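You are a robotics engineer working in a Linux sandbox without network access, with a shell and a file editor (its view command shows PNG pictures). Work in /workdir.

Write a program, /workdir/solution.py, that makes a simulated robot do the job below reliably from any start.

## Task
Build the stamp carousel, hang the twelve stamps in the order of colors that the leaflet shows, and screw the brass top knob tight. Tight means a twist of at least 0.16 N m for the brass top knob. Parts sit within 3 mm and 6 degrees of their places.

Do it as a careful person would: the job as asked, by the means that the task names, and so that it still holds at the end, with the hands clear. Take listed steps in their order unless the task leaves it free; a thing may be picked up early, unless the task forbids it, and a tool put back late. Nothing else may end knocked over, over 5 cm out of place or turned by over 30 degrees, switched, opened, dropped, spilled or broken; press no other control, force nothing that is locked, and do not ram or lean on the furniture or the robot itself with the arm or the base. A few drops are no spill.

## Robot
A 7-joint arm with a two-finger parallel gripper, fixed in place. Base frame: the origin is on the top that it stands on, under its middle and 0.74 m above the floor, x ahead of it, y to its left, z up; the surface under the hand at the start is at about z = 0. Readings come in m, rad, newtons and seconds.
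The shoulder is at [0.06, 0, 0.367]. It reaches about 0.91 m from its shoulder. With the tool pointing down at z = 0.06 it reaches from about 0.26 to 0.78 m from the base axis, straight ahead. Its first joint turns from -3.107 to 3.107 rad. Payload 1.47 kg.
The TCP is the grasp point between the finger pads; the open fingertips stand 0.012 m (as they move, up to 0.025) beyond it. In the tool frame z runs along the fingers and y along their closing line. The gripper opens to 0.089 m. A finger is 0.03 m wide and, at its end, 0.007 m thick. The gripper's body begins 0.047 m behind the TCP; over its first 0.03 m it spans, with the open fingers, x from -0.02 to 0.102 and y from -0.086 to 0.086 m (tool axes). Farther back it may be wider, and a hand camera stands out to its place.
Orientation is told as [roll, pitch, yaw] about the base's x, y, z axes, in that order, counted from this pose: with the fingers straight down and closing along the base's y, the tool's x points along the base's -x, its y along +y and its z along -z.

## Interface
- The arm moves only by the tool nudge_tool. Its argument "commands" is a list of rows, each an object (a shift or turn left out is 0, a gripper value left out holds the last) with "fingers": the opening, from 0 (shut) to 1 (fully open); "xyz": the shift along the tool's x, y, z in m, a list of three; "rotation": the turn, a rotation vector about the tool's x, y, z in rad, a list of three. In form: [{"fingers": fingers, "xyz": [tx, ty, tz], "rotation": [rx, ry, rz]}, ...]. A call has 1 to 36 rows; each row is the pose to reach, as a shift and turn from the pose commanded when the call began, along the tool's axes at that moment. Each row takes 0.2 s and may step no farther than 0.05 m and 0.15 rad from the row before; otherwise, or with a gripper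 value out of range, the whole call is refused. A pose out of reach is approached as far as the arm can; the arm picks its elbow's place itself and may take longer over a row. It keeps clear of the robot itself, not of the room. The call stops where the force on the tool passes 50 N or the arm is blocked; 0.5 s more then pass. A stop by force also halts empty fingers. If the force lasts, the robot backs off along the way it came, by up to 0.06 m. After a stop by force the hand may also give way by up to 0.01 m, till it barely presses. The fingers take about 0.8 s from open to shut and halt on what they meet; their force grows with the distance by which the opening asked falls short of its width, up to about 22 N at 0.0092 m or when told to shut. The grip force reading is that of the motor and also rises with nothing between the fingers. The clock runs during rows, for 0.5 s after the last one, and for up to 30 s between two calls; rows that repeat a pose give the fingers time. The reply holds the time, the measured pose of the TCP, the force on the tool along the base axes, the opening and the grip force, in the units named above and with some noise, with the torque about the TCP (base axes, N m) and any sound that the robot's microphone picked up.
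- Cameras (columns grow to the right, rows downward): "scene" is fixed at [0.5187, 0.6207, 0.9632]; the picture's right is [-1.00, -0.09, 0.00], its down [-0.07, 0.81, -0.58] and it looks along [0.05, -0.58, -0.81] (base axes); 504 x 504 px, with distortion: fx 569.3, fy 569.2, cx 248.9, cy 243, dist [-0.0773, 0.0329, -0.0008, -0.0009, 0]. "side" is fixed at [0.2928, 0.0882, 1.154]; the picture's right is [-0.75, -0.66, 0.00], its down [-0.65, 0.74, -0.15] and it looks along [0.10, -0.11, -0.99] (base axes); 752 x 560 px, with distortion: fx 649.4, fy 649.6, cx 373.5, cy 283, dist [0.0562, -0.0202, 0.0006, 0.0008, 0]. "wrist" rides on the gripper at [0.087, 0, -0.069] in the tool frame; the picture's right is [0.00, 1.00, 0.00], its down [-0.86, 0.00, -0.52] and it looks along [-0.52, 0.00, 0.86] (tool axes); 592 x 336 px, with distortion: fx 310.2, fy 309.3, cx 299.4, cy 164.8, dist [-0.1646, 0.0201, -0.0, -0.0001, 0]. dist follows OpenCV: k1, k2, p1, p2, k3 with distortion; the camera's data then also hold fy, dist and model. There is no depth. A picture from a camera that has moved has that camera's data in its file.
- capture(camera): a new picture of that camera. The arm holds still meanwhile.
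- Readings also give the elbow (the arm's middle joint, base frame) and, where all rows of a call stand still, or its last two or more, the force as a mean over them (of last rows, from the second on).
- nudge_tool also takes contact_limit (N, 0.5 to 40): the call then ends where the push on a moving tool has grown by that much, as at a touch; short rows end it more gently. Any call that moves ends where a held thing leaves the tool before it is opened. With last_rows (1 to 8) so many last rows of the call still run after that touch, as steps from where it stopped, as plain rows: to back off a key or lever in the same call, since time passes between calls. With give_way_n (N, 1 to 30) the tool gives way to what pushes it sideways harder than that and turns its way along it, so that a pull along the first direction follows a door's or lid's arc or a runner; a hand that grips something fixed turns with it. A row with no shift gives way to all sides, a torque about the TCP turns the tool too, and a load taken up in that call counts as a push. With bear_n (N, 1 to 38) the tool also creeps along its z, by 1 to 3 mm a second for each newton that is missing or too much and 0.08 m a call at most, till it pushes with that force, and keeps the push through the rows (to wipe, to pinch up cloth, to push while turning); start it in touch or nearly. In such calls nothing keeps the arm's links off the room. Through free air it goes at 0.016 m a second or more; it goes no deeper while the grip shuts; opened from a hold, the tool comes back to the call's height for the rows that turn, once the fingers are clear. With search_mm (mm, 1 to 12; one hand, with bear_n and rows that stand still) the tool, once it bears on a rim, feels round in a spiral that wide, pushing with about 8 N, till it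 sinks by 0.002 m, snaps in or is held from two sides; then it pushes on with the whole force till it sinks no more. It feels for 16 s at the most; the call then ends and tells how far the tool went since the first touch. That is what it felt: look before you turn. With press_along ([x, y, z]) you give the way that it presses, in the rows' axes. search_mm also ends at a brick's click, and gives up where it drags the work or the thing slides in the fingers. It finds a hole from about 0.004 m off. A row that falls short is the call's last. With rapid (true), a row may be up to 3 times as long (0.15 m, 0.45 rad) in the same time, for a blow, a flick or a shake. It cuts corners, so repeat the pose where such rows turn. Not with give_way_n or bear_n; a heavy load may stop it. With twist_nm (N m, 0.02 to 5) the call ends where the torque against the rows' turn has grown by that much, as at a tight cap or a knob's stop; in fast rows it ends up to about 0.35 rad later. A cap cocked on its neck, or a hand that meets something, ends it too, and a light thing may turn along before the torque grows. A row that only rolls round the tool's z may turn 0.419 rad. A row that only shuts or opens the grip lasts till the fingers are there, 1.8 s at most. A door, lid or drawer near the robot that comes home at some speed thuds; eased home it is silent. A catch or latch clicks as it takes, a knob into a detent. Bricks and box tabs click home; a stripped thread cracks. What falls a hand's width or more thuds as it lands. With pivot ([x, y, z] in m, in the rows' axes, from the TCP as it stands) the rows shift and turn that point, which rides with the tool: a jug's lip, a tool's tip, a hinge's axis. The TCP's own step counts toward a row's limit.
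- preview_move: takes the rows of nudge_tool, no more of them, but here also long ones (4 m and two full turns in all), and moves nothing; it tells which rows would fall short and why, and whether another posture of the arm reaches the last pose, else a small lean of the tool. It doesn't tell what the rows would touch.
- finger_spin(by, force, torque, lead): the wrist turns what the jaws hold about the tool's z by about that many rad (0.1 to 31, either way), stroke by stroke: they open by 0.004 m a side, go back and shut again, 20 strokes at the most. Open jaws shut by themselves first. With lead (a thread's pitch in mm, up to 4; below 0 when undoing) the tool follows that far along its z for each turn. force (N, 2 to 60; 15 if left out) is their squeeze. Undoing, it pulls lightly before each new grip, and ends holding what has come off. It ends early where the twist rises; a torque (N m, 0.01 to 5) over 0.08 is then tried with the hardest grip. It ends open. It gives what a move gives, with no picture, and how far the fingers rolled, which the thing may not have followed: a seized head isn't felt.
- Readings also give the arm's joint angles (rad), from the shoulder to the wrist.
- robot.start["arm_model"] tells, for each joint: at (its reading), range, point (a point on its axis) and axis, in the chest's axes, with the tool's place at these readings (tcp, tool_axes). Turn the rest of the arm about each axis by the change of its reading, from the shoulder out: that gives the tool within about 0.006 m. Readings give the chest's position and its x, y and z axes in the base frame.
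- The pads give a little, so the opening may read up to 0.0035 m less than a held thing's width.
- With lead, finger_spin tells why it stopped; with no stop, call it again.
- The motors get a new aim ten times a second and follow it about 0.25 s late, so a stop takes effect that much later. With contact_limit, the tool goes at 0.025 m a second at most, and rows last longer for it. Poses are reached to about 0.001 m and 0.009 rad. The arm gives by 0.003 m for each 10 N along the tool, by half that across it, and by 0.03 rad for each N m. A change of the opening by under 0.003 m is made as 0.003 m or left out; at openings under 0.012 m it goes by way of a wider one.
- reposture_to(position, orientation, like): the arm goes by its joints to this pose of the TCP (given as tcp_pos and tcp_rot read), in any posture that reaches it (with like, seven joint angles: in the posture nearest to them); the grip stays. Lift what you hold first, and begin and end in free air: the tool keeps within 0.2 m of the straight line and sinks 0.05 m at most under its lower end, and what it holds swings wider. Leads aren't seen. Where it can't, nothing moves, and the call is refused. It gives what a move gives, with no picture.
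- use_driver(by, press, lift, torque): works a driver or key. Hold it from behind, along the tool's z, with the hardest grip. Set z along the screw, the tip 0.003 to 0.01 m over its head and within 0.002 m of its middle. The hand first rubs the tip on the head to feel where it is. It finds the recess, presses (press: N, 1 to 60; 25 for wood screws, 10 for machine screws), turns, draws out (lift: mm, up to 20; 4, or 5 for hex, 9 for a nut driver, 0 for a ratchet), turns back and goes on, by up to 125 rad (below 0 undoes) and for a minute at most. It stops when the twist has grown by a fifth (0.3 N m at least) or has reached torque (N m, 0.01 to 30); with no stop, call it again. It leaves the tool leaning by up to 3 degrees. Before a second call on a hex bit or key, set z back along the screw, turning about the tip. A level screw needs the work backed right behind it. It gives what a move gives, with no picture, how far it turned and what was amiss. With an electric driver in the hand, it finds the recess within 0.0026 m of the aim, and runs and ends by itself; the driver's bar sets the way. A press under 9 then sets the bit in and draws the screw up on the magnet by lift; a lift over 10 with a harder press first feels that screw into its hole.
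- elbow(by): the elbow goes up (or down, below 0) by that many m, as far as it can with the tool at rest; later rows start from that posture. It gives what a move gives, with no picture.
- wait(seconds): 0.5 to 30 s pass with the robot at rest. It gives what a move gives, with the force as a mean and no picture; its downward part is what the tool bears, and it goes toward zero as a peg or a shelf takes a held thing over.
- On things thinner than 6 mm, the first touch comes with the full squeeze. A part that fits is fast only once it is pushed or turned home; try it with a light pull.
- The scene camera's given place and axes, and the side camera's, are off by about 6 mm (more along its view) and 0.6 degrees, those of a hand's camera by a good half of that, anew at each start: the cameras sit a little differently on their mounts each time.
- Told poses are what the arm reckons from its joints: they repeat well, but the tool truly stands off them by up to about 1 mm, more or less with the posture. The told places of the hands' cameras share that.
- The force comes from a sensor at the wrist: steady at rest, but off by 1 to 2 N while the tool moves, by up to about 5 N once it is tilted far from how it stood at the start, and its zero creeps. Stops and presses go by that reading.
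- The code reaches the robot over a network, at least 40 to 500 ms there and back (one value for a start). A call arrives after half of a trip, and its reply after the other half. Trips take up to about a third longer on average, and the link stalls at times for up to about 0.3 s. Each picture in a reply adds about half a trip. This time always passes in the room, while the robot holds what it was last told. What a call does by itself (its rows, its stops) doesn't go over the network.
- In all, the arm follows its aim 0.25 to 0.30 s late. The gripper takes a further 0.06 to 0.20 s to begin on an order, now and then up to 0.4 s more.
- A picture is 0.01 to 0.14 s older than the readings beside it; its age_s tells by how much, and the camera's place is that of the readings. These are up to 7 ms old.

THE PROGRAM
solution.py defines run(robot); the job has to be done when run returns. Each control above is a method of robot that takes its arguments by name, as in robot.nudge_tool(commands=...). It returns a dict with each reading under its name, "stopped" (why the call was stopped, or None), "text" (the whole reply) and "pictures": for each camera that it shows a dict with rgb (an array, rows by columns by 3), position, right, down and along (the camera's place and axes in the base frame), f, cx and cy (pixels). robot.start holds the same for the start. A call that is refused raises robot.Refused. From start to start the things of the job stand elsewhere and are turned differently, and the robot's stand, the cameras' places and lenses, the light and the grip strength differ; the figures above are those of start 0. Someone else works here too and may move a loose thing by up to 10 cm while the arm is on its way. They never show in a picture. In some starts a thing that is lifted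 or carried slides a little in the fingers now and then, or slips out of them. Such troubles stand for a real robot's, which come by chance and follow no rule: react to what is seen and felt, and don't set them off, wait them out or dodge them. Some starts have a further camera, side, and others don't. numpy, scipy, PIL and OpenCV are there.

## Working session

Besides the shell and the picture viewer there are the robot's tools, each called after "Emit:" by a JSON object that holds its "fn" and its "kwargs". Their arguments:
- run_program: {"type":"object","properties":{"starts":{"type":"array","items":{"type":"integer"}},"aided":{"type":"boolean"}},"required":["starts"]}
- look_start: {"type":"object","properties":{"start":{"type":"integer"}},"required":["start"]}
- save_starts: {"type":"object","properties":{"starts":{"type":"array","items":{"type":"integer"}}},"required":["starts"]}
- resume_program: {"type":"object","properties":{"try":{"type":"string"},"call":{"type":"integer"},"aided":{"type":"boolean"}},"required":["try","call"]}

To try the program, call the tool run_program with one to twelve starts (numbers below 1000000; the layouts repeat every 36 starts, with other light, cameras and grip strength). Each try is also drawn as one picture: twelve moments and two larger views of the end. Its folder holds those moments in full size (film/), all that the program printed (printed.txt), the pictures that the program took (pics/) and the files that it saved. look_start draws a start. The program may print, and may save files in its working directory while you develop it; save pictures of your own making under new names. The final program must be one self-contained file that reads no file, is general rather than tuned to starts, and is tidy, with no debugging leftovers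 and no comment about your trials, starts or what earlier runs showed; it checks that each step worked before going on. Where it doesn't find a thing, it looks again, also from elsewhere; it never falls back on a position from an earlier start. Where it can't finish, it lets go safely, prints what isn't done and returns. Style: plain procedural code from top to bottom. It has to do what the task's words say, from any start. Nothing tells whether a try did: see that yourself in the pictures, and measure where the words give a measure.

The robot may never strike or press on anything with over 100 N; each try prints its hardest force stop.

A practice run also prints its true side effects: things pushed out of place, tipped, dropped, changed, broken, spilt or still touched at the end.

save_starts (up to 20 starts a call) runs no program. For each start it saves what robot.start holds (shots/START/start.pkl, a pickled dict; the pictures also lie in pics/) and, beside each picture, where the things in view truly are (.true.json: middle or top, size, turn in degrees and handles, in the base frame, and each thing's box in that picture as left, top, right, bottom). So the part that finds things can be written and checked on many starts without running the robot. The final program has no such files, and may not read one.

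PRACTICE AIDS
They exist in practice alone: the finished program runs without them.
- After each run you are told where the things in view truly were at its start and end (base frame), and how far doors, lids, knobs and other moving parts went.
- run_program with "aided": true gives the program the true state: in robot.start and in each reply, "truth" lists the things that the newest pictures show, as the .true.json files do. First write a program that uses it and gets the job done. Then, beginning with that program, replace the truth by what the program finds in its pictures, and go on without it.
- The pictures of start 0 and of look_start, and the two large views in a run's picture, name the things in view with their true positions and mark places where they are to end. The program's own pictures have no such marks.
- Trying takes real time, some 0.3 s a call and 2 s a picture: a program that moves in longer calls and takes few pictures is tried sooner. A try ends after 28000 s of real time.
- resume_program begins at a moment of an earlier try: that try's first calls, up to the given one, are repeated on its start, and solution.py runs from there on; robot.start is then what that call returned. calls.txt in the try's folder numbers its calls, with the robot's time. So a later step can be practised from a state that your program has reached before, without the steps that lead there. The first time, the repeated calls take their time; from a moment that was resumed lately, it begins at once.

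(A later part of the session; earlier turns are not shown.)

```bash
cd /workdir && cat src/h_handling.py
```

```text
# ---------------------------------------------------------------- picking up and putting down

def lean_of(held):
    """The lean of the hand at which a held part is upright."""
    return np.arctan2(-held['R'][0, 2], -held['R'][2, 2])


def carrying_pose(held, place, yaw):
    """The tool pose at which a held part stands upright at a place."""
    R = posture(yaw, lean_of(held))
    return place - R @ held['p'], R


def in_tool(thing, p, R):
    """A part as the fingers hold it when they shut at a tool pose: they centre it between them."""
    own_p, own_R = R.T @ (thing['p'] - p), R.T @ thing['R']
    square_up = np.cross(own_R[:, 2], own_R[:, 2] * (1, 0, 1))
    return dict(thing, p=own_p * (1, 0, 1), R=turn(square_up) @ own_R)


def grasp_pose(thing, yaw, lean):
    """The tool pose at which the fingers take a part as deeply as they may."""
    width, _, lowest, _ = GRIPS[thing['kind']]
    R, axis = posture(yaw, lean), thing['R'][:, 2]
    if is_upright(thing) or thing['kind'] not in ON_ITS_SIDE:
        up, lean = axis, -np.arcsin(R[:, 0] @ axis)
        across = 0.0 if thing['kind'] == 'long sleeve' else 0.013 * lean
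        grip = thing['p'] + lowest * axis
    else:
        up, across = UP, np.clip(0.015 * lean, -0.012, 0.012)
        grip = thing['p'] + (0.045 if thing['kind'] == 'stamp' else 0.55 * HEIGHTS[thing['kind']]) * axis
        grip[2] = max(grip[2] - width / 2, 0) + 0.002
    return grip + (0.015 - abs(across)) * abs(np.sin(lean)) * up - R @ (across, 0, fingertip(width)), R


def suits(held, spare=0.0):
    """Whether a part can go to its place as it is held, with so much lean to spare."""
    lean = lean_of(held)
    if abs(lean) > 0.9 - spare:
        return False
    p, R = carrying_pose(held, held.get('seat', 0) * UP, 0)
    width, _, lowest, _ = GRIPS[held['kind']]
    fingertips = hand_corners(p, R, hand_blocks(width)[:2])[:, 2].min() - held.get('seat', 0)
    if held['kind'] == 'stamp':
        return spare - 0.05 < lean < 0.55 - spare and HEAD_UNDERSIDE + 0.0005 < fingertips < 0.05
    return fingertips > min(lowest, 0.004) - 0.002 and room(p, R, width, SURFACES['stand']) > 0.0015 + 0.02 * spare


def end_for_end(sleeve):
    return dict(sleeve, p=sleeve['p'] + HEIGHTS[sleeve['kind']] * sleeve['R'][:, 2], R=sleeve['R'] * (1, -1, -1))


def grasps(thing):
    """Ways to take a part; those cost least that suit its place, then those that let it be stood up."""
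    width, opening, _, best_lean = GRIPS[thing['kind']]
    yaws, leans = azimuth(thing['p']) - np.arange(0.3, 5.6, 0.15), best_lean + 0.05 * np.arange(-32, 20)
    if not is_upright(thing):
        leans, opening = np.arange(-0.95, 0.9, 0.1), width + 0.012
    if abs(thing['R'][2, 2]) < 0.93:
        yaws = np.arctan2(thing['R'][1, 2], thing['R'][0, 2]) + np.array([0, np.pi])[:, None] + np.array([-0.2, 0, 0.2])
    plans = []
    for lean in leans[np.abs(leans) < 0.96]:
        for k, yaw in enumerate(np.ravel(yaws)):
            p, R = grasp_pose(thing, yaw, lean)
            if k == 0 or thing['R'][2, 2] < 0.9999:
                held = in_tool(thing, p, R)
                unfit = (2 * abs(lean_of(held) - best_lean) + 6 * (not suits(held, 0.08))
                         + 6 * (abs(lean_of(held)) > 0.95)
                         + 5 * abs(thing['R'][:, 2] @ R[:, 1]))
            plans.append({'cost': unfit + 0.3 * abs(wrap(yaw - azimuth(p) + 1.6)),
                          'yaw': yaw, 'lean': lean, 'opening': opening,
                          'thing': thing, 'poses': [(p - back * R[:, 2], R) for back in (0, 0.035, 0.075)]})
    return plans


def plan_grasp(thing, refused=()):
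    """The best way to take a part, but for those near the refused ones; None if there is no room for any."""
    plans = grasps(thing) + (grasps(end_for_end(thing)) if 'sleeve' in thing['kind'] and not is_upright(thing) else [])
    for other in refused:
        plans = [plan for plan in plans
                 if abs(wrap(plan['yaw'] - other['yaw'])) + abs(plan['lean'] - other['lean']) > 0.25]
    plan = best_plan(plans, obstacles(but=[thing]))
    if plan is not None:
        thing.update(plan['thing'])
    return plan


def is_itself(view, found, thing):
    """Whether a part found at a thing's place is that thing."""
    if not is_seen(found):
        return False
    others = [other for other in in_sight() if other is not thing]
    colour = head_colour([view], found, others) if thing['kind'] == 'stamp' else None
    return colour is None or colour_gaps([colour], [thing['colour']])[0, 0] < 0.45


def grip(robot, thing, p, R):
    """Shuts the fingers on a part at a tool pose; tells whether they hold it."""
    width, opening = GRIPS[thing['kind']][0], state['reply']['gripper_width']
    line(robot, p, R, step=0.005, contact_limit=4)
    # Beside a fallen part, a finger may land on a tray's rim and still reach below the part's middle.
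    arrived = np.linalg.norm(state['p'] - p) < (0.004 if is_upright(thing) else 0.008)
    if arrived and abs(set_fingers(robot, 0) - width) < 0.004:
        thing.update(in_tool(thing, state['p'], state['R']), where='hand')
        return True
    set_fingers(robot, opening)
    line(robot, state['p'] - 0.06 * R[:, 2])
    return False


def pick(robot, thing):
    """Picks a part up from the table, wherever it is by now; tells whether there was room for that."""
    refused = []
    for _ in range(6):
        before, sought = dict(thing), thing['where'] == 'lost'
        if sought:
            hunt(robot, thing)
        plan = plan_grasp(thing, refused)
        if plan is None:
            return False
        travel(robot, *plan['poses'][-1], plan['opening'])
        view = look(robot)
        found = settle([view], thing, in_sight(), 0.012)
        state['part seen'] = found['match'], view['tool_R'].T @ (found['p'] - thing['p'])
        if is_itself(view, found, thing):
            unmoved = is_upright(thing) and gap_across(found, thing) < 0.004
            thing.update(R=found['R'], p=thing['p'] if unmoved else found['p'])
        elif not (sought and gap_across(before, thing) < 0.004):
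            thing['where'] = 'lost'
            continue
        if grip(robot, thing, *grasp_pose(thing, plan['yaw'], plan['lean'])):
            lift(robot)
            return True
        refused.append(plan)
        thing['where'] = 'lost'
    raise RuntimeError(f"the {thing['name']} can't be picked up")


def lift(robot):
    """Lifts what is held off the table; next to the robot's own plate, the hand draws back as it rises."""
    p, R = state['p'], state['R']
    if min(room(p + rise * UP, R, state['reply']['gripper_width'], ROBOT_PLATE, holding())
           for rise in (0.02, 0.04, 0.07)) < 0.01:
        line(robot, p + 0.004 * UP - 0.02 * R[:, 2], step=0.004, contact_limit=12)
        line(robot, state['p'] + 0.02 * UP + 0.025 * heading(np.arctan2(-R[1, 2], -R[0, 2])),
             step=0.008, contact_limit=12)
    follow(robot, straight((state['p'], R), (state['p'] + 0.014 * UP, R), 0.007)
           + straight((state['p'] + 0.014 * UP, R), (state['p'] + 0.065 * UP, R), 0.02))


def release(robot, where):
    """Opens the fingers and draws them back along their length."""
    held = holding()
    held.update(in_world(held), where=where)
    set_fingers(robot, GRIPS[held['kind']][0] + 0.011)
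    start, loose, clear = [(state['p'] - back * state['R'][:, 2], state['R']) for back in (0, 0.02, 0.06)]
    follow(robot, straight(start, loose, 0.008) + straight(loose, clear, 0.02))


def resting_pose(held, spot, yaw, lean):
    """The tool pose at which a held part touches the table, its middle over a spot."""
    R = posture(yaw, lean)
    return spot - (R @ middle_of(held)) * (1, 1, 0) - (cloud([held]) @ R[2]).min() * UP, R


def flat_spots(size):
    """Places with level ground for a part of a size: where the racks lay, and the bare table round the stand."""
    spots = []
    for home in state['homes']:
        spare = RADII[home['kind']] - size
        if home['kind'] in RACKS and spare >= 0:
            spots += [home['p'] + spare * heading(azimuth(home['p']) + np.pi + aside)
                      for aside in (-1.6, -0.5, 0.5, 1.6)]
    for radius in (0.13 + size, 0.19 + size):
        for angle in np.arange(0, 2 * np.pi, 0.3):
            spot = state['stand']['p'] * (1, 1, 0) + radius * heading(angle)
            if is_on_the_table(spot, 0) and all(np.linalg.norm(spot - home['p']) > RADII[home['kind']] + size + 0.05
                                                for home in state['homes']):
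                spots.append(spot)
    return spots


def put_down(robot):
    """Stands the held part on a free spot, or else lays it there so that it can be taken more handily."""
    held, points = holding(), obstacles()
    upright, size, plans = lean_of(held), max(RADII[held['kind']], HEIGHTS[held['kind']] / 2), []
    leans = [upright] + [upright - np.sign(upright) * ON_ITS_SIDE[kind][0]
                         for kind in ON_ITS_SIDE if kind == held['kind']]
    for spot in flat_spots(size):
        gap = np.linalg.norm((points - spot)[:, :2], axis=1).min() - size
        for roll in np.arange(0.4, 5.6, 0.3) if gap > 0.02 else ():
            yaw = azimuth(spot) - roll
            for lean in [lean for lean in leans if abs(lean) < 1.05]:
                p, R = resting_pose(held, spot, yaw, lean)
                poses = [(p, R), (p + 0.03 * UP, R), (p - 0.06 * R[:, 2], R)]
                if lean != upright:
                    steep = posture(yaw + np.pi * (upright < 0), -0.95)
                    poses += [(spot + 0.015 * UP - back * steep[:, 2], steep) for back in (0.02, 0.095)]
                cost = 0.1 / min(gap, 0.07) + 4 * abs(radius_of(spot) - 0.42) + 0.3 * abs(roll - 1.6)
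                plans.append({'cost': cost + 8 * (lean != upright), 'opening': GRIPS[held['kind']][1], 'poses': poses})
    plan = best_plan(plans, points)
    if plan is None:
        raise RuntimeError(f"there is no room to put the {held['name']} down")
    p, R = plan['poses'][0]
    travel(robot, p + 0.03 * UP, R)
    line(robot, p - 0.012 * UP, R, step=0.004, contact_limit=2.5)
    height = p[2] + R[2] @ held['p']
    release(robot, 'table')
    held['p'][2] = height
    if is_upright(held):
        held['R'] = turn(UP * yaw_of(held))


def part_in_the_way(thing):
    """The loose part nearest to a thing that there is room to take."""
    grip_place = dict(thing, p=thing['p'] + 0.3 * HEIGHTS[thing['kind']] * thing['R'][:, 2])
    for other in sorted(things_at('table'), key=lambda other: gap_across(other, grip_place) - RADII[other['kind']]):
        near = gap_across(other, grip_place) < 0.1 + RADII[other['kind']]
        if other is not thing and near and plan_grasp(other) is not None:
            return other
    raise RuntimeError(f"there is no room to take the {thing['name']}")


def fetch(robot, thing):
    """Gets a part into the fingers as its place needs it; sets aside what is in the way, or takes a new grip."""
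    for _ in range(9):
        if thing['where'] == 'hand' and suits(thing):
            return
        if holding() is not None:
            put_down(robot)
        if not pick(robot, thing):
            pick(robot, part_in_the_way(thing))
    raise RuntimeError(f"the {thing['name']} can't be gripped as its place needs")


# ---------------------------------------------------------------- threading parts onto the rod

def on_rod(held, height, yaw):
    return carrying_pose(held, state['stand']['p'] * (1, 1, 0) + height * UP, yaw)


def held_height():
    return in_world(holding())['p'][2]


def is_by_the_rod(thing, distance):
    return np.linalg.norm((thing['p'] - state['stand']['p'])[:2]) < distance


def threading_yaw(held):
    plans = []
    for roll in np.arange(0.4, 5.6, 0.2):
        yaw = azimuth(state['stand']['p']) - roll
        p, R = on_rod(held, held['seat'], yaw)
        plans.append({'cost': 0.5 * abs(roll - 1.4), 'yaw': yaw, 'opening': GRIPS[held['kind']][0] + 0.011,
                      'poses': [(p, R), (p - 0.06 * R[:, 2], R), on_rod(held, ROD_TOP + 0.03, yaw)]})
    plan = best_plan(plans, obstacles(but=things_at('stand') + [state['stand']]))
    if plan is None:
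        raise RuntimeError(f"there is no room to put the {held['name']} on the rod")
    return plan['yaw']


def steer(robot, p, R):
    """Goes to a pose, more closely than one move does."""
    for _ in range(3):
        line(robot, p, R, step=0.01)
        if np.linalg.norm((state['p'] - p)[:2]) < 0.0007:
            return


def lower_to_seat(robot, seat):
    """Lowers the held part along the rod, easing it on where it binds; tells whether it came to rest."""
    unloaded, seated, stuck = np.array(state['reply']['contact_force']), min(seat + 0.004, ROD_TOP - 0.0043), False
    for _ in range(8):
        if line(robot, state['p'] - (held_height() - seat + 0.01) * UP, step=0.005, contact_limit=4):
            return False
        before = held_height()
        if before < seated:
            break
        search = {'search_mm': 4} if stuck else {}
        note(robot.nudge_tool(commands=[{}] * (1 if search else 25), bear_n=6,
                              press_along=[float(v) for v in -state['R'][2]], **search))
        check_grip()
        stuck = held_height() > before - 0.002
        if (stuck and search) or held_height() < seated or not is_by_the_rod(in_world(holding()), 0.009):
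            break
        push = (np.array(note(robot.wait(seconds=0.5))['contact_force']) - unloaded) * (1, 1, 0)
        line(robot, state['p'] + np.clip(0.0003 * push, -0.0012, 0.0012))
    return True


def thread(robot, thing):
    """Slides a part down the rod to its seat, and keeps hold of it."""
    fetch(robot, thing)
    stand = state['stand']
    view = look_at(robot, stand['p'] + 0.11 * UP, azimuth(stand['p']) - 1.4, 1.0, 0.27)
    if view is None or not has_stayed(view):
        measure_rod(robot)
    yaw = threading_yaw(thing)
    travel(robot, *on_rod(thing, ROD_TOP + 0.02, yaw))
    steer(robot, *on_rod(thing, ROD_TOP + 0.01, yaw))
    rests = lower_to_seat(robot, thing['seat'])
    state['seat seen'] = held_height() - thing['seat'], in_world(thing)['p'] - stand['p']
    if not (rests and is_by_the_rod(in_world(thing), 0.009)
            and held_height() < min(thing['seat'] + 0.015, ROD_TOP - 0.0015)):
        line(robot, state['p'] + (ROD_TOP + 0.03 - held_height()) * UP, step=0.005, contact_limit=15)
        put_down(robot)
        measure_rod(robot)
        raise RuntimeError(f"the {thing['name']} didn't go down to its seat")


def is_on_its_seat(robot, thing):
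    """Whether a part that left the fingers by the rod is on its seat; if so, that is noted."""
    if thing['where'] != 'lost' or not is_by_the_rod(thing, 0.02):
        return False
    seated = make_thing(thing['kind'], state['stand']['p'] * (1, 1, 0) + thing['seat'] * UP)
    for rolls in ((-1.1, -2.5), (-0.4, -1.8)):
        views = look_twice(robot, state['stand']['p'] + 0.17 * UP, rolls, distance=0.23)
        found = settle(views, seated, things_at('stand', 'rack'), 0.008)
        state['on seat seen'] = found['match'], found['p'] - seated['p']
        if found['match'] > 0.42:
            thing.update(where='stand', R=found['R'])
            arrange()
            measure_rod(robot, views)
            return True
    return False


def mount(robot, thing):
    """Puts a part on the rod and lets go of it, unless it has slid there by itself."""
    if thing['where'] == 'stand' or is_on_its_seat(robot, thing):
        return
    thread(robot, thing)
    release(robot, 'lost')
    if not is_on_its_seat(robot, thing):
        raise RuntimeError(f"the {thing['name']} isn't on its seat")


# ---------------------------------------------------------------- hanging the stamps

# How far a stamp's neck moves sideways in its slot before it takes the rack along.
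NECK_PLAY = 0.0012


def hanging_pose(held, rack, angle, out=0.0, up=0.0):
    """The tool pose at which a held stamp is at its place in a slot at an angle, or so far outside and above it."""
    return carrying_pose(held, hanging_place(rack, angle) + out * heading(angle) + up * UP, angle + np.pi)


def hanging_side(rack, angles, sweep):
    """The best of the angles round the rod to work at and then swing clockwise by the sweep; None if none will do."""
    stamp = make_thing('stamp', np.zeros(3))
    held = in_tool(stamp, *grasp_pose(stamp, 0, GRIPS['stamp'][3]))
    plans = [{'cost': abs(wrap(angle + np.pi - azimuth(rack['p']) + 0.9)), 'angle': angle, 'opening': 0.035,
              'poses': [hanging_pose(held, rack, angle, 0.037)]
              + [hanging_pose(held, rack, angle - swing) for swing in np.linspace(0, sweep, 3)]}
             for angle in angles]
    plan = best_plan(plans, obstacles(but=things_at('stand', 'rack') + [state['stand']]))
    return None if plan is None else plan['angle']


def stamps_of(rack):
    return [thing for thing in state['things'] if thing.get('rack') is rack]


def see_turn(view, rack):
    """Notes how a rack is turned, by its slots and its stamps' colours; tells whether the view shows it on the rod."""
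    count, pitch = RACKS[rack['kind']][0], pitch_of(rack['kind'])
    hung = [stamp for stamp in stamps_of(rack) if stamp['where'] == 'rack']
    others = [thing for thing in in_sight() if not any(thing is own for own in hung + [rack])] + carried()
    found = settle([view], together(rack, hung), others, 0.006)
    state[rack['kind'] + ' seen'] = found['match'], found['p'] - rack['p'], yaw_of(found), wrap(yaw_of(found) - yaw_of(rack))
    if found['match'] < 0.45 or np.linalg.norm(found['p'] - rack['p']) > 0.003:
        return False
    likeness = np.zeros(count)
    for k in range(count):
        colour = head_colour([view], make_thing('stamp', hanging_place(rack, yaw_of(found) + k * pitch)), others)
        for stamp in hung if colour is not None else ():
            likeness[k - stamp['slot']] += max(0.35 - colour_gaps([colour], [stamp['colour']])[0, 0], -0.25)
    state[rack['kind'] + ' colours seen'] = len(hung), likeness[0], likeness[1:].max()
    slots_on = np.argmax(likeness) if likeness[0] < -0.1 and likeness.max() > 0.15 else 0
    rack['R'] = turn(UP * (yaw_of(found) + slots_on * pitch))
    arrange()
    return True


def see_rack(robot, rack, angle):
    """Looks down on a rack from one side, notes how the racks are turned, and gives the picture."""
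    for attempt in range(3):
        view = look_at(robot, rack['p'] + 0.03 * heading(angle), angle + np.pi + 0.4 * attempt, 0.7, 0.28)
        if view is not None and see_turn(view, rack):
            if rack['kind'] == 'small rack':
                see_turn(view, part('large rack'))
            return view
        measure_rod(robot)
    raise RuntimeError(f"the {rack['name']} can't be made out on the rod")


def inspect_slot(robot, stamp, side):
    """Looks whether a stamp hangs straight in its slot, clear of the studs at the mouth; notes where it is."""
    rack = stamp['rack']
    view = see_rack(robot, rack, side + wrap(slot_angle(stamp) - side) / 2)
    others = [thing for thing in in_sight() if thing is not stamp]
    place, outward = hanging_place(rack, slot_angle(stamp)), heading(slot_angle(stamp))
    heads = [settle([view], make_thing('head', place + out * outward), [t for t in others if t is not rack], 0.005)
             for out in (0, 0.011)]
    head = max(heads, key=lambda head: head['match'])
    foot = settle([view], dict(head, kind='foot'), others + [head], 0.006)
    askew = is_seen(foot) and (foot['p'] - head['p']) @ outward > 0.0007
    state['head seen'] = head['match'], turn(-UP * slot_angle(stamp)) @ (head['p'] - place), foot['match'], (foot['p'] - head['p']) @ outward
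    stamp.update(p=head['p'], R=head['R'], where='rack' if is_seen(head) else 'lost',
                 checked=is_seen(head) and np.linalg.norm(head['p'] - place) < 0.004 and not askew)


def insert_stamp(robot, stamp, side):
    """Fetches a stamp and slides its neck into its slot from outside."""
    rack = stamp['rack']
    fetch(robot, stamp)
    see_rack(robot, rack, side + wrap(slot_angle(stamp) - side) / 2)
    if stamp_at_hand([stamp], side) is None:
        raise RuntimeError(f"the {rack['name']} has been turned")
    outside, inside = [hanging_pose(stamp, rack, slot_angle(stamp), out, 0.01) for out in (0.037, 0)]
    travel(robot, *outside)
    line(robot, *inside, step=0.004, contact_limit=3)
    if np.linalg.norm(state['p'] - inside[0]) > 0.006:
        line(robot, *outside, step=0.005)
        put_down(robot)
        raise RuntimeError(f"the {stamp['name']} didn't go into its slot")


def take_hung_stamp(robot, stamp):
    p, R = grasp_pose(stamp, slot_angle(stamp) + np.pi, GRIPS['stamp'][3])
    travel(robot, p - 0.05 * R[:, 2], R, GRIPS['stamp'][1])
    if not grip(robot, stamp, p, R):
        raise RuntimeError(f"the {stamp['name']} can't be gripped in its slot")


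def angle_round_rod(place):
    return np.arctan2(*(place - state['stand']['p'])[1::-1])


def seat_stamp(robot, stamp, end):
    """Turns the rack by the held stamp, whose neck is in its slot, to an end angle, and lets the stamp down."""
    rack, start = stamp['rack'], slot_angle(stamp)
    play = np.sign(wrap(end - start)) * NECK_PLAY / RACKS[rack['kind']][3]
    try:
        follow(robot, straight((state['p'], state['R']), hanging_pose(stamp, rack, start, 0, 0.008), 0.004)
               + spaced(lambda s: hanging_pose(stamp, rack, start + s * (wrap(end - start) + play), 0, 0.008), 0.005),
               contact_limit=8)
        line(robot, *hanging_pose(stamp, rack, angle_round_rod(in_world(stamp)['p']) - play, 0, -0.003),
             step=0.003, contact_limit=2.5)
        release(robot, 'rack')
    finally:
        place = (stamp if holding() is None else in_world(stamp))['p']
        rack['R'] = turn(UP * (angle_round_rod(place) - stamp['slot'] * pitch_of(rack['kind'])))
        stamp['checked'] = False
        arrange()


def stamp_at_hand(stamps, side):
    """Of these stamps, the one whose slot is nearest to a side and has room for the hand; None if there is none."""
    for stamp in sorted(stamps, key=lambda stamp: abs(wrap(slot_angle(stamp) - side))):
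        angle = slot_angle(stamp)
        if abs(wrap(angle - side)) < 1.3 and hanging_side(stamp['rack'], [angle], 0) is not None:
            return stamp
    return None


def waiting_stamps(rack):
    return [stamp for stamp in stamps_of(rack) if not stamp.get('checked')]


def misalignment(rack):
    """How far a rack is turned from where the leaflet shows it over the large rack."""
    return wrap(yaw_of(rack) - yaw_of(part('large rack')))


def end_angle(stamp, side):
    """Where to leave a slot: so that the next one comes to the working side, or at last as the leaflet shows it."""
    rack, pitch = stamp['rack'], pitch_of(stamp['rack']['kind'])
    aligned = slot_angle(stamp) - misalignment(rack)
    if all(other is stamp for other in waiting_stamps(rack)):
        if abs(misalignment(rack)) < 0.3 or abs(wrap(aligned - side + pitch / 2)) < pitch / 2 + 0.25:
            return aligned
    return side - pitch


def working_side(rack):
    side = hanging_side(rack, np.arange(0, 2 * np.pi, 0.1), pitch_of(rack['kind']))
    if side is None:
        raise RuntimeError(f"there is no room to hang stamps on the {rack['name']}")
    return side


def serve_slot(robot, rack):
    """Hangs the stamp of the slot at hand, or takes hold of it if it hangs there, and turns the rack on by it."""
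    side = working_side(rack)
    stamp = stamp_at_hand(waiting_stamps(rack), side) or stamp_at_hand(stamps_of(rack), side)
    if stamp is None:
        raise RuntimeError(f"no slot of the {rack['name']} can be reached")
    if stamp['where'] == 'rack' or (stamp['where'] == 'lost' and is_by_the_rod(stamp, 0.11)):
        if holding() is not None:
            put_down(robot)
        inspect_slot(robot, stamp, side)
    if stamp['where'] == 'rack':
        take_hung_stamp(robot, stamp)
    else:
        insert_stamp(robot, stamp, side)
    seat_stamp(robot, stamp, end_angle(stamp, side))
    inspect_slot(robot, stamp, side)


def number_slots(robot, rack):
    """Counts an empty rack's slots so that, filled in turn, it ends lined up with the large rack."""
    count, pitch, side = RACKS[rack['kind']][0], pitch_of(rack['kind']), working_side(rack)
    see_rack(robot, rack, side)
    last = np.argmin(np.abs(wrap(yaw_of(part('large rack')) + np.arange(count) * pitch - side + pitch / 2)))
    first = stamp_at_hand(stamps_of(rack), side)
    if first is not None:
        rack['R'] = turn(UP * (slot_angle(first) - (last + 1) * pitch))


def fill_rack(robot, rack):
    """Hangs a rack's stamps one after the other from the same side, turning the rack on by a slot each time."""
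    persist(number_slots, robot, rack)
    for round_number in range(4 * RACKS[rack['kind']][0]):
        persist(serve_slot, robot, rack)
        if not waiting_stamps(rack) and abs(misalignment(rack)) < 0.035 + 0.002 * round_number:
            return
    raise RuntimeError(f"the stamps don't hang on the {rack['name']} as they should")


# ---------------------------------------------------------------- the knob

TIGHT_KNOB = 0.2163


def see_knob(robot, knob):
    """Notes how high the knob sits on the rod, or that it isn't there."""
    views = look_twice(robot, state['stand']['p'] + 0.21 * UP, slant=0.9, distance=0.22)
    trials = [make_thing('knob', state['stand']['p'] * (1, 1, 0) + height * UP)
              for height in np.linspace(TIGHT_KNOB, knob['seat'], 4)]
    fit(views, trials, np.array([0.003, 0.003, 0.003, 0, 0, 0]))
    found = max(trials, key=lambda trial: trial['match'])
    state['knob seen'] = found['match'], found['p'] - state['stand']['p']
    knob.update(p=found['p'], R=found['R'], where='stand' if is_seen(found) else 'lost')


def screw_on(robot, knob):
    """Sets the knob on the rod and turns it down till it is tight."""
    if knob['where'] == 'lost' and is_by_the_rod(knob, 0.02):
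        see_knob(robot, knob)
    if knob['where'] == 'stand':
        p, R = grasp_pose(knob, azimuth(knob['p']) - 1.4, 0)
        travel(robot, p + 0.03 * UP, R, GRIPS['knob'][1])
        steer(robot, p, R)
    else:
        thread(robot, knob)
        knob.update(in_world(knob), where='stand')
        if np.linalg.norm((state['p'] - knob['p'])[:2]) > 0.001 or state['R'][2, 2] > -0.9995:
            set_fingers(robot, 0.042)
            on_top = make_thing('knob', [*state['stand']['p'][:2], knob['p'][2]])
            steer(robot, *grasp_pose(on_top, np.arctan2(state['R'][1, 1], state['R'][0, 1]) - np.pi / 2, 0))
    # Weak fingers slip before they reach the higher twist; the lower one is still above what counts as tight.
    for torque in (0.24, 0.24, 0.24, 0.19):
        if note(robot.finger_spin(by=15, force=15, torque=torque, lead=1.25))['stopped']:
            break
    tight = 'torque' in str(state['reply']['stopped'])
    line(robot, state['p'] + 0.05 * UP)
    see_knob(robot, knob)
    if not tight or knob['where'] != 'stand' or knob['p'][2] > TIGHT_KNOB + 0.003:
        raise RuntimeError("the knob didn't come tight")
```

```bash
cd /workdir && cat src/e_motion.py src/f_room.py
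```

```text
# ---------------------------------------------------------------- moving the arm

TOOL_DOWN = np.diag([-1.0, 1.0, -1.0])
ARM_AXIS = np.array([0.06, 0.0, 0.0])
FULL_OPENING = 0.089
# For each part: its width in the fingers, their opening round it, the lowest height on it that they may reach,
# and the lean of the hand that suits its place.
GRIPS = {
    'long sleeve': (0.020, 0.038, 0.020, 0.63), 'short sleeve': (0.020, 0.038, 0.008, 0.1),
    'large rack': (0.028, 0.046, 0.005, 0.68), 'small rack': (0.028, 0.046, 0.005, 0.58),
    'dish': (0.018, 0.034, 0.010, 0.0), 'knob': (0.028, 0.046, 0.004, 0.0), 'stamp': (0.0234, 0.040, 0.0385, 0.2),
}
state = {}


def posture(yaw, lean=0.0):
    """Tool axes with the hand camera looking towards the yaw; a lean swings the fingers that way."""
    return turn(UP * yaw) @ turn([0, -lean, 0]) @ TOOL_DOWN


def azimuth(point):
    return np.arctan2(point[1] - ARM_AXIS[1], point[0] - ARM_AXIS[0])


def radius_of(point):
    return np.linalg.norm((point - ARM_AXIS)[:2])


def note(reply):
    state['reply'] = reply
    state['p'] = np.array(reply['tcp_pos'], float)
    state['R'] = Rotation.from_euler('xyz', reply['tcp_rot']).as_matrix() @ TOOL_DOWN
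    return reply


def to_arm(p, R):
    """A tool pose as azimuth, radius, height, roll against the arm's plane, and two tilts."""
    local = turn(-UP * azimuth(p)) @ R
    hinge = np.cross(-UP, local[:, 2])
    tilt = hinge * np.arccos(np.clip(-local[2, 2], -1, 1)) / (np.linalg.norm(hinge) + 1e-12)
    level = turn(-tilt) @ local
    roll = np.arctan2(-level[1, 0], -level[0, 0]) % (2 * np.pi) - 2 * np.pi
    return np.array([azimuth(p), radius_of(p), p[2], roll, tilt[0], tilt[1]])


def from_arm(c):
    return (ARM_AXIS + c[1] * heading(c[0]) + c[2] * UP,
            turn(UP * c[0]) @ turn([c[4], c[5], 0]) @ posture(c[3]))


def here_in_arm():
    """The present pose in arm terms, with the roll counted on the side where the last joint is."""
    c = to_arm(state['p'], state['R'])
    by_joint = -np.pi - state['reply']['joint angles'][6]
    c[3] = by_joint + wrap(c[3] - by_joint)
    return c


def rows_for(poses, opening=None):
    rows = [{'xyz': [float(v) for v in state['R'].T @ (p - state['p'])],
             'rotation': [float(v) for v in Rotation.from_matrix(state['R'].T @ R).as_rotvec()]} for p, R in poses]
    if opening is not None:
        for row in rows:
            row['fingers'] = float(np.clip(opening / FULL_OPENING, 0, 1))
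    return rows


def holding():
    return next((thing for thing in state['things'] if thing['where'] == 'hand'), None)


def in_world(held):
    """A held thing's pose is kept in the tool frame; this gives a copy of it in the base frame."""
    return dict(held, p=state['p'] + state['R'] @ held['p'], R=state['R'] @ held['R'])


def check_grip():
    held = holding()
    if held is not None and state['reply']['gripper_width'] < 0.6 * GRIPS[held['kind']][0]:
        held.update(in_world(held), where='lost')
        raise RuntimeError(f"the {held['name']} slipped out of the fingers")


def follow(robot, poses, opening=None, **options):
    """Goes through poses that lie at most a row apart; tells whether it got to the last one."""
    for first in range(0, len(poses), 36):
        part = poses[first:first + 36]
        note(robot.nudge_tool(commands=rows_for(part, opening), **options))
        check_grip()
        if state['reply']['stopped'] or np.linalg.norm(state['p'] - part[-1][0]) > 0.004:
            return False
    return True


def spaced(curve, step, legs=1):
    """Poses along a curve (a function of 0 to 1), close enough for rows, with a gentle start and end."""
    marks = np.linspace(0, 1, 8 * legs + 1)
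    probe = [curve(s) for s in marks]
    cost = [max(np.linalg.norm(b[0] - a[0]) / step, Rotation.from_matrix(a[1].T @ b[1]).magnitude() / 0.135, 1e-6)
            for a, b in zip(probe, probe[1:])]
    ends = np.r_[0, np.cumsum(cost)]
    count = int(np.ceil(ends[-1]))
    strides = np.r_[0.5, np.ones(count - 1), 0.5] if count > 2 else np.ones(count)
    return [curve(s) for s in np.interp(np.cumsum(strides) / strides.sum() * ends[-1], ends, marks)]


def straight(start, end, step):
    spin = Rotation.from_matrix(end[1] @ start[1].T).as_rotvec()
    return spaced(lambda s: (start[0] + s * (end[0] - start[0]), turn(s * spin) @ start[1]), step)


def through(stations, step):
    """Poses along a path whose stations are given in arm terms."""
    marks = np.linspace(0, 1, len(stations))
    return spaced(lambda s: from_arm([np.interp(s, marks, column) for column in np.transpose(stations)]),
                  step, len(stations) - 1)


def line(robot, p, R=None, step=0.03, **options):
    """Moves the tool along a straight line."""
    goal = np.array(p, float), state['R'] if R is None else R
    return follow(robot, straight((state['p'], state['R']), goal, step), **options)


def set_fingers(robot, opening):
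    return note(robot.nudge_tool(commands=[{'fingers': opening / FULL_OPENING}]))['gripper_width']


def start_up(robot):
    """Notes the first readings and where the hand camera is told to sit on the tool."""
    state.clear()
    note(robot.start)
    place, axes = told_camera(robot.start['pictures']['wrist'])
    state['told'] = {'p': state['R'].T @ (place - state['p']), 'R': state['R'].T @ axes}
    state.update(mount=dict(state['told'], slack=10), things=[], homes=[], blocked=[], stand=None, leaflet=None)


def look(robot):
    """Takes a picture with the hand camera."""
    picture = robot.capture(camera='wrist')['pictures']['wrist']
    return hand_view(picture, state['told'], state['mount'], state['reply']['gripper_width'])


def aimed(target, yaw, slant, distance):
    """The tool pose whose camera looks at a target towards the yaw, slanted from the vertical, from a distance."""
    R = posture(yaw, slant + 0.1 - np.arccos(state['told']['R'][2, 2]))
    place = target + distance * (np.cos(slant) * UP - np.sin(slant) * heading(yaw))
    return place - R @ state['told']['p'], R


# ---------------------------------------------------------------- keeping clear of things

SHOULDER = np.array([0.06, 0.0, 0.367])
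ABOVE_LOOSE_THINGS = 0.06
# No camera shows what hangs over the table, so the hand stays as low as the job allows.
HIGHEST_HAND = 0.36


# The edges of the plate that the arm stands on.
ROBOT_PLATE = np.vstack([box_corners([0.138], np.linspace(-0.128, 0.22, 60), [0.07, 0.085, 0.1]),
                         box_corners(np.linspace(-0.135, 0.138, 46), [-0.128, 0.22], [0.07, 0.085, 0.1])])


def hand_blocks(opening):
    """The hand as blocks in the tool frame, each from its lowest to its highest corner; the fingers come first."""
    tip, inner = fingertip(opening), opening / 2
    finger = np.array([[(-0.015, inner, tip - 0.010), (0.015, inner + 0.009, tip)],
                       [(-0.015, inner, tip - 0.045), (0.015, inner + 0.014, tip - 0.008)],
                       [(-0.016, inner, tip - 0.060), (0.016, inner + 0.028, tip - 0.037)],
                       [(-0.020, inner, -0.077), (0.020, 0.055 + 0.35 * opening, tip - 0.05)]])
    body = np.array([[(-0.022, -0.05, -0.077), (0.022, 0.05, -0.047)], [(-0.03, -0.05, -0.11), (0.03, 0.05, -0.077)],
                     [(-0.04, -0.05, -0.17), (0.04, 0.05, -0.11)], [(-0.057, -0.016, -0.122), (-0.03, 0.016, -0.085)],
                     [(0.06, -0.023, -0.10), (0.102, 0.023, -0.067)], [(0.03, -0.023, -0.13), (0.112, 0.023, -0.085)],
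                     [(-0.05, -0.05, -0.21), (0.05, 0.05, -0.17)], [(-0.085, -0.085, -0.31), (0.085, 0.085, -0.21)]])
    return np.vstack([np.stack([finger, np.sort(finger * (1, -1, 1), 1)], 1).reshape(-1, 2, 3), body])


def hand_corners(p, R, blocks):
    return p + np.where(box_corners(*[(0, 1)] * 3)[None], blocks[:, 1:], blocks[:, :1]).reshape(-1, 3) @ R.T


def things_at(*places):
    return [thing for thing in state['things'] if thing['where'] in places]


def in_sight():
    """Everything that is known to stand on the table."""
    return things_at('table', 'stand', 'rack') + [state['stand']] * (state['stand'] is not None)


def cloud(things):
    return np.vstack([thing['p'] + SURFACES[thing['kind']] @ thing['R'].T for thing in things] + [np.zeros((0, 3))])


def obstacles(but=()):
    things = in_sight() + [state['leaflet']] * (state['leaflet'] is not None)
    return np.vstack([cloud([thing for thing in things if not any(thing is other for other in but)]), ROBOT_PLATE])


def wrist_at(p, R):
    return p - 0.247 * R[:, 2]


def room_to_forearm(p, R, points):
    """The gap between points and the wrist and forearm, with the elbow up."""
    wrist = wrist_at(p, R)
    reach = wrist - 0.07 * heading(azimuth(wrist)) - SHOULDER
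    length = np.clip(np.linalg.norm(reach), 0.1, 0.645)
    bend = np.arccos((0.298 ** 2 + length ** 2 - 0.351 ** 2) / (0.596 * length))
    slope = np.arctan2(reach[2], np.hypot(reach[0], reach[1])) + bend
    forearm = SHOULDER + 0.298 * (np.cos(slope) * heading(azimuth(wrist)) + np.sin(slope) * UP) - wrist
    tall = points[points[:, 2] > wrist[2] - 0.15] - wrist
    share = np.clip(tall @ forearm / (forearm @ forearm), 0, 0.7)
    return np.min(np.linalg.norm(tall - np.outer(share, forearm), axis=1) - 0.09, initial=0.1)


def room(p, R, opening, points, held=None):
    """The gap between points and the arm at a pose, with what it holds; at most 0.1."""
    local = (points - p) @ R
    local = local[np.all((local > (-0.2, -0.2, -0.36)) & (local < (0.2, 0.2, 0.16)), 1)]
    gaps = [room_to_forearm(p, R, points)]
    if len(local):
        gaps += [np.sqrt((np.maximum(np.maximum(low - local, local - high), 0) ** 2).sum(1).min())
                 for low, high in hand_blocks(opening)]
        if held is not None:
            own = (local - middle_of(held)) @ held['R']
            gaps.append(np.hypot(np.maximum(np.hypot(own[:, 0], own[:, 1]) - RADII[held['kind']], 0),
                                 np.maximum(np.abs(own[:, 2]) - HEIGHTS[held['kind']] / 2, 0)).min())
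    return min(gaps)


def room_to_walls(p, R, opening):
    """The gap between the hand and the table, or the walls that may stand behind the leaflet and at its far end."""
    corners = hand_corners(p, R, hand_blocks(opening)[4:])
    gaps = [corners[:, 2].min() - 0.006]
    leaflet = state['leaflet']
    if leaflet is not None:
        local = (corners - leaflet['p']) @ leaflet['R']
        away = -np.sign((state['stand']['p'] - leaflet['p']) @ leaflet['R'][:, 0])
        gaps += [0.165 - local[:, 1].max(), 0.235 - (away * local[:, 0]).max()]
    return min(gaps)


def within_reach(p, R):
    wrist = wrist_at(p, R) - SHOULDER
    along = wrist @ R[:, 2]
    return (np.hypot(along, np.linalg.norm(wrist - along * R[:, 2]) - 0.076) < 0.638
            and np.hypot(wrist[0], wrist[1]) > 0.215
            and p[2] < HIGHEST_HAND + 0.001 and 0.7 - 2 * np.pi < to_arm(p, R)[3] < -0.28
            and all(np.linalg.norm(wrist_at(p, R) - place) > 0.05 for place in state['blocked']))


def cramp(p, R):
    """By how much the wrist is so near the shoulder that the elbow has to swing out."""
    wrist = wrist_at(p, R)
    return max(0.215 + 0.35 * (wrist[2] - 0.33) - radius_of(wrist),
               0.175 - np.hypot(radius_of(wrist) - 0.076, wrist[2] - SHOULDER[2]), 0)


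def best_plan(plans, points, held=None):
    """The plan with the best mix of a low cost and room for the arm; None if none can be carried out.

    A plan has a 'cost', the 'poses' that it goes through and the fingers' 'opening'."""
    best, lowest = None, np.inf
    for plan in sorted(plans, key=lambda plan: plan['cost']):
        if plan['cost'] < lowest and all(within_reach(*pose) for pose in plan['poses']):
            gap = min(min(room(*pose, plan['opening'], points, held), room_to_walls(*pose, plan['opening']))
                      for pose in plan['poses'])
            cramped = max(cramp(*pose) for pose in plan['poses'])
            total = plan['cost'] + 0.03 / np.clip(gap, 0.001, 0.03) - 1 + 50 * cramped
            if gap > 0.002 and total < lowest:
                best, lowest = dict(plan, room=gap), total
    return best


def lowest_point(p, R, opening, held):
    heights = hand_corners(p, R, hand_blocks(opening))[:, 2]
    if held is not None:
        heights = np.r_[heights, p[2] + cloud([held]) @ R[2]]
    return heights.min()


def restore_posture(robot):
    """Brings the elbow back over the line from the shoulder to the hand."""
    for _ in range(2):
        c = here_in_arm()
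        try:
            note(robot.reposture_to(position=state['reply']['tcp_pos'], orientation=state['reply']['tcp_rot'],
                                    like=[float(c[0]), -0.2, 0.0, 2.3, 0.0, 1.0, float(np.clip(-np.pi - c[3], -3, 3))]))
            break
        except robot.Refused:
            note(robot.elbow(by=0.3))
    check_grip()


def route(p, R, opening, floor):
    """Stations in arm terms from here to a pose, raised as far as it takes to pass over what is in the way."""
    held, points = holding(), obstacles()
    stations = np.linspace(here_in_arm(), to_arm(p, R), 13)
    for c in stations:
        c[2] += max(floor + 0.02 - lowest_point(*from_arm(c), opening, held), 0)
        while c[2] < HIGHEST_HAND and room(*from_arm(c), opening, points, held) < 0.025:
            c[2] = min(c[2] + 0.015, HIGHEST_HAND)
    heights = np.max([np.r_[stations[1:, 2], 0], stations[:, 2], np.r_[0, stations[:-1, 2]]], 0)
    stations[:, 2] = np.minimum(np.maximum.accumulate(heights), np.maximum.accumulate(heights[::-1])[::-1])
    return stations


def try_travel(robot, p, R, opening=None):
    """Takes the hand to a pose: up, round the arm's axis and down; tells whether the arm could reach it."""
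    widest = max(state['reply']['gripper_width'], opening or 0)
    floor = ABOVE_LOOSE_THINGS if state['stand'] is not None and state['stand']['where'] == 'table' else ROD_TOP
    step = 0.042 if holding() is None else 0.032
    for attempt in range(3):
        stations = route(p, R, widest, floor)
        if abs(state['reply']['joint angles'][2]) > 0.7 or attempt > 0:
            line(robot, from_arm(stations[0])[0] + min(0.025, HIGHEST_HAND - stations[0, 2]) * UP)
            restore_posture(robot)
            stations = route(p, R, widest, floor)
        here, first, last = (state['p'], state['R']), from_arm(stations[0]), from_arm(stations[-1])
        poses = straight(here, first, step) * bool(first[0][2] > here[0][2] + 0.002) + through(stations, step)
        if follow(robot, poses + straight(last, (p, R), step) * bool(last[0][2] > p[2] + 0.0005), opening):
            return True
        if state['reply']['stopped']:
            break
    state['blocked'] = state['blocked'][-2:] + [wrist_at(p, R)]
    if state['reply']['stopped']:
        raise RuntimeError(f"the arm was stopped on its way: {state['reply']['stopped']}")
    return False


def travel(robot, p, R, opening=None):
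    if not try_travel(robot, p, R, opening):
        raise RuntimeError("the arm can't get to where it has to be")
```

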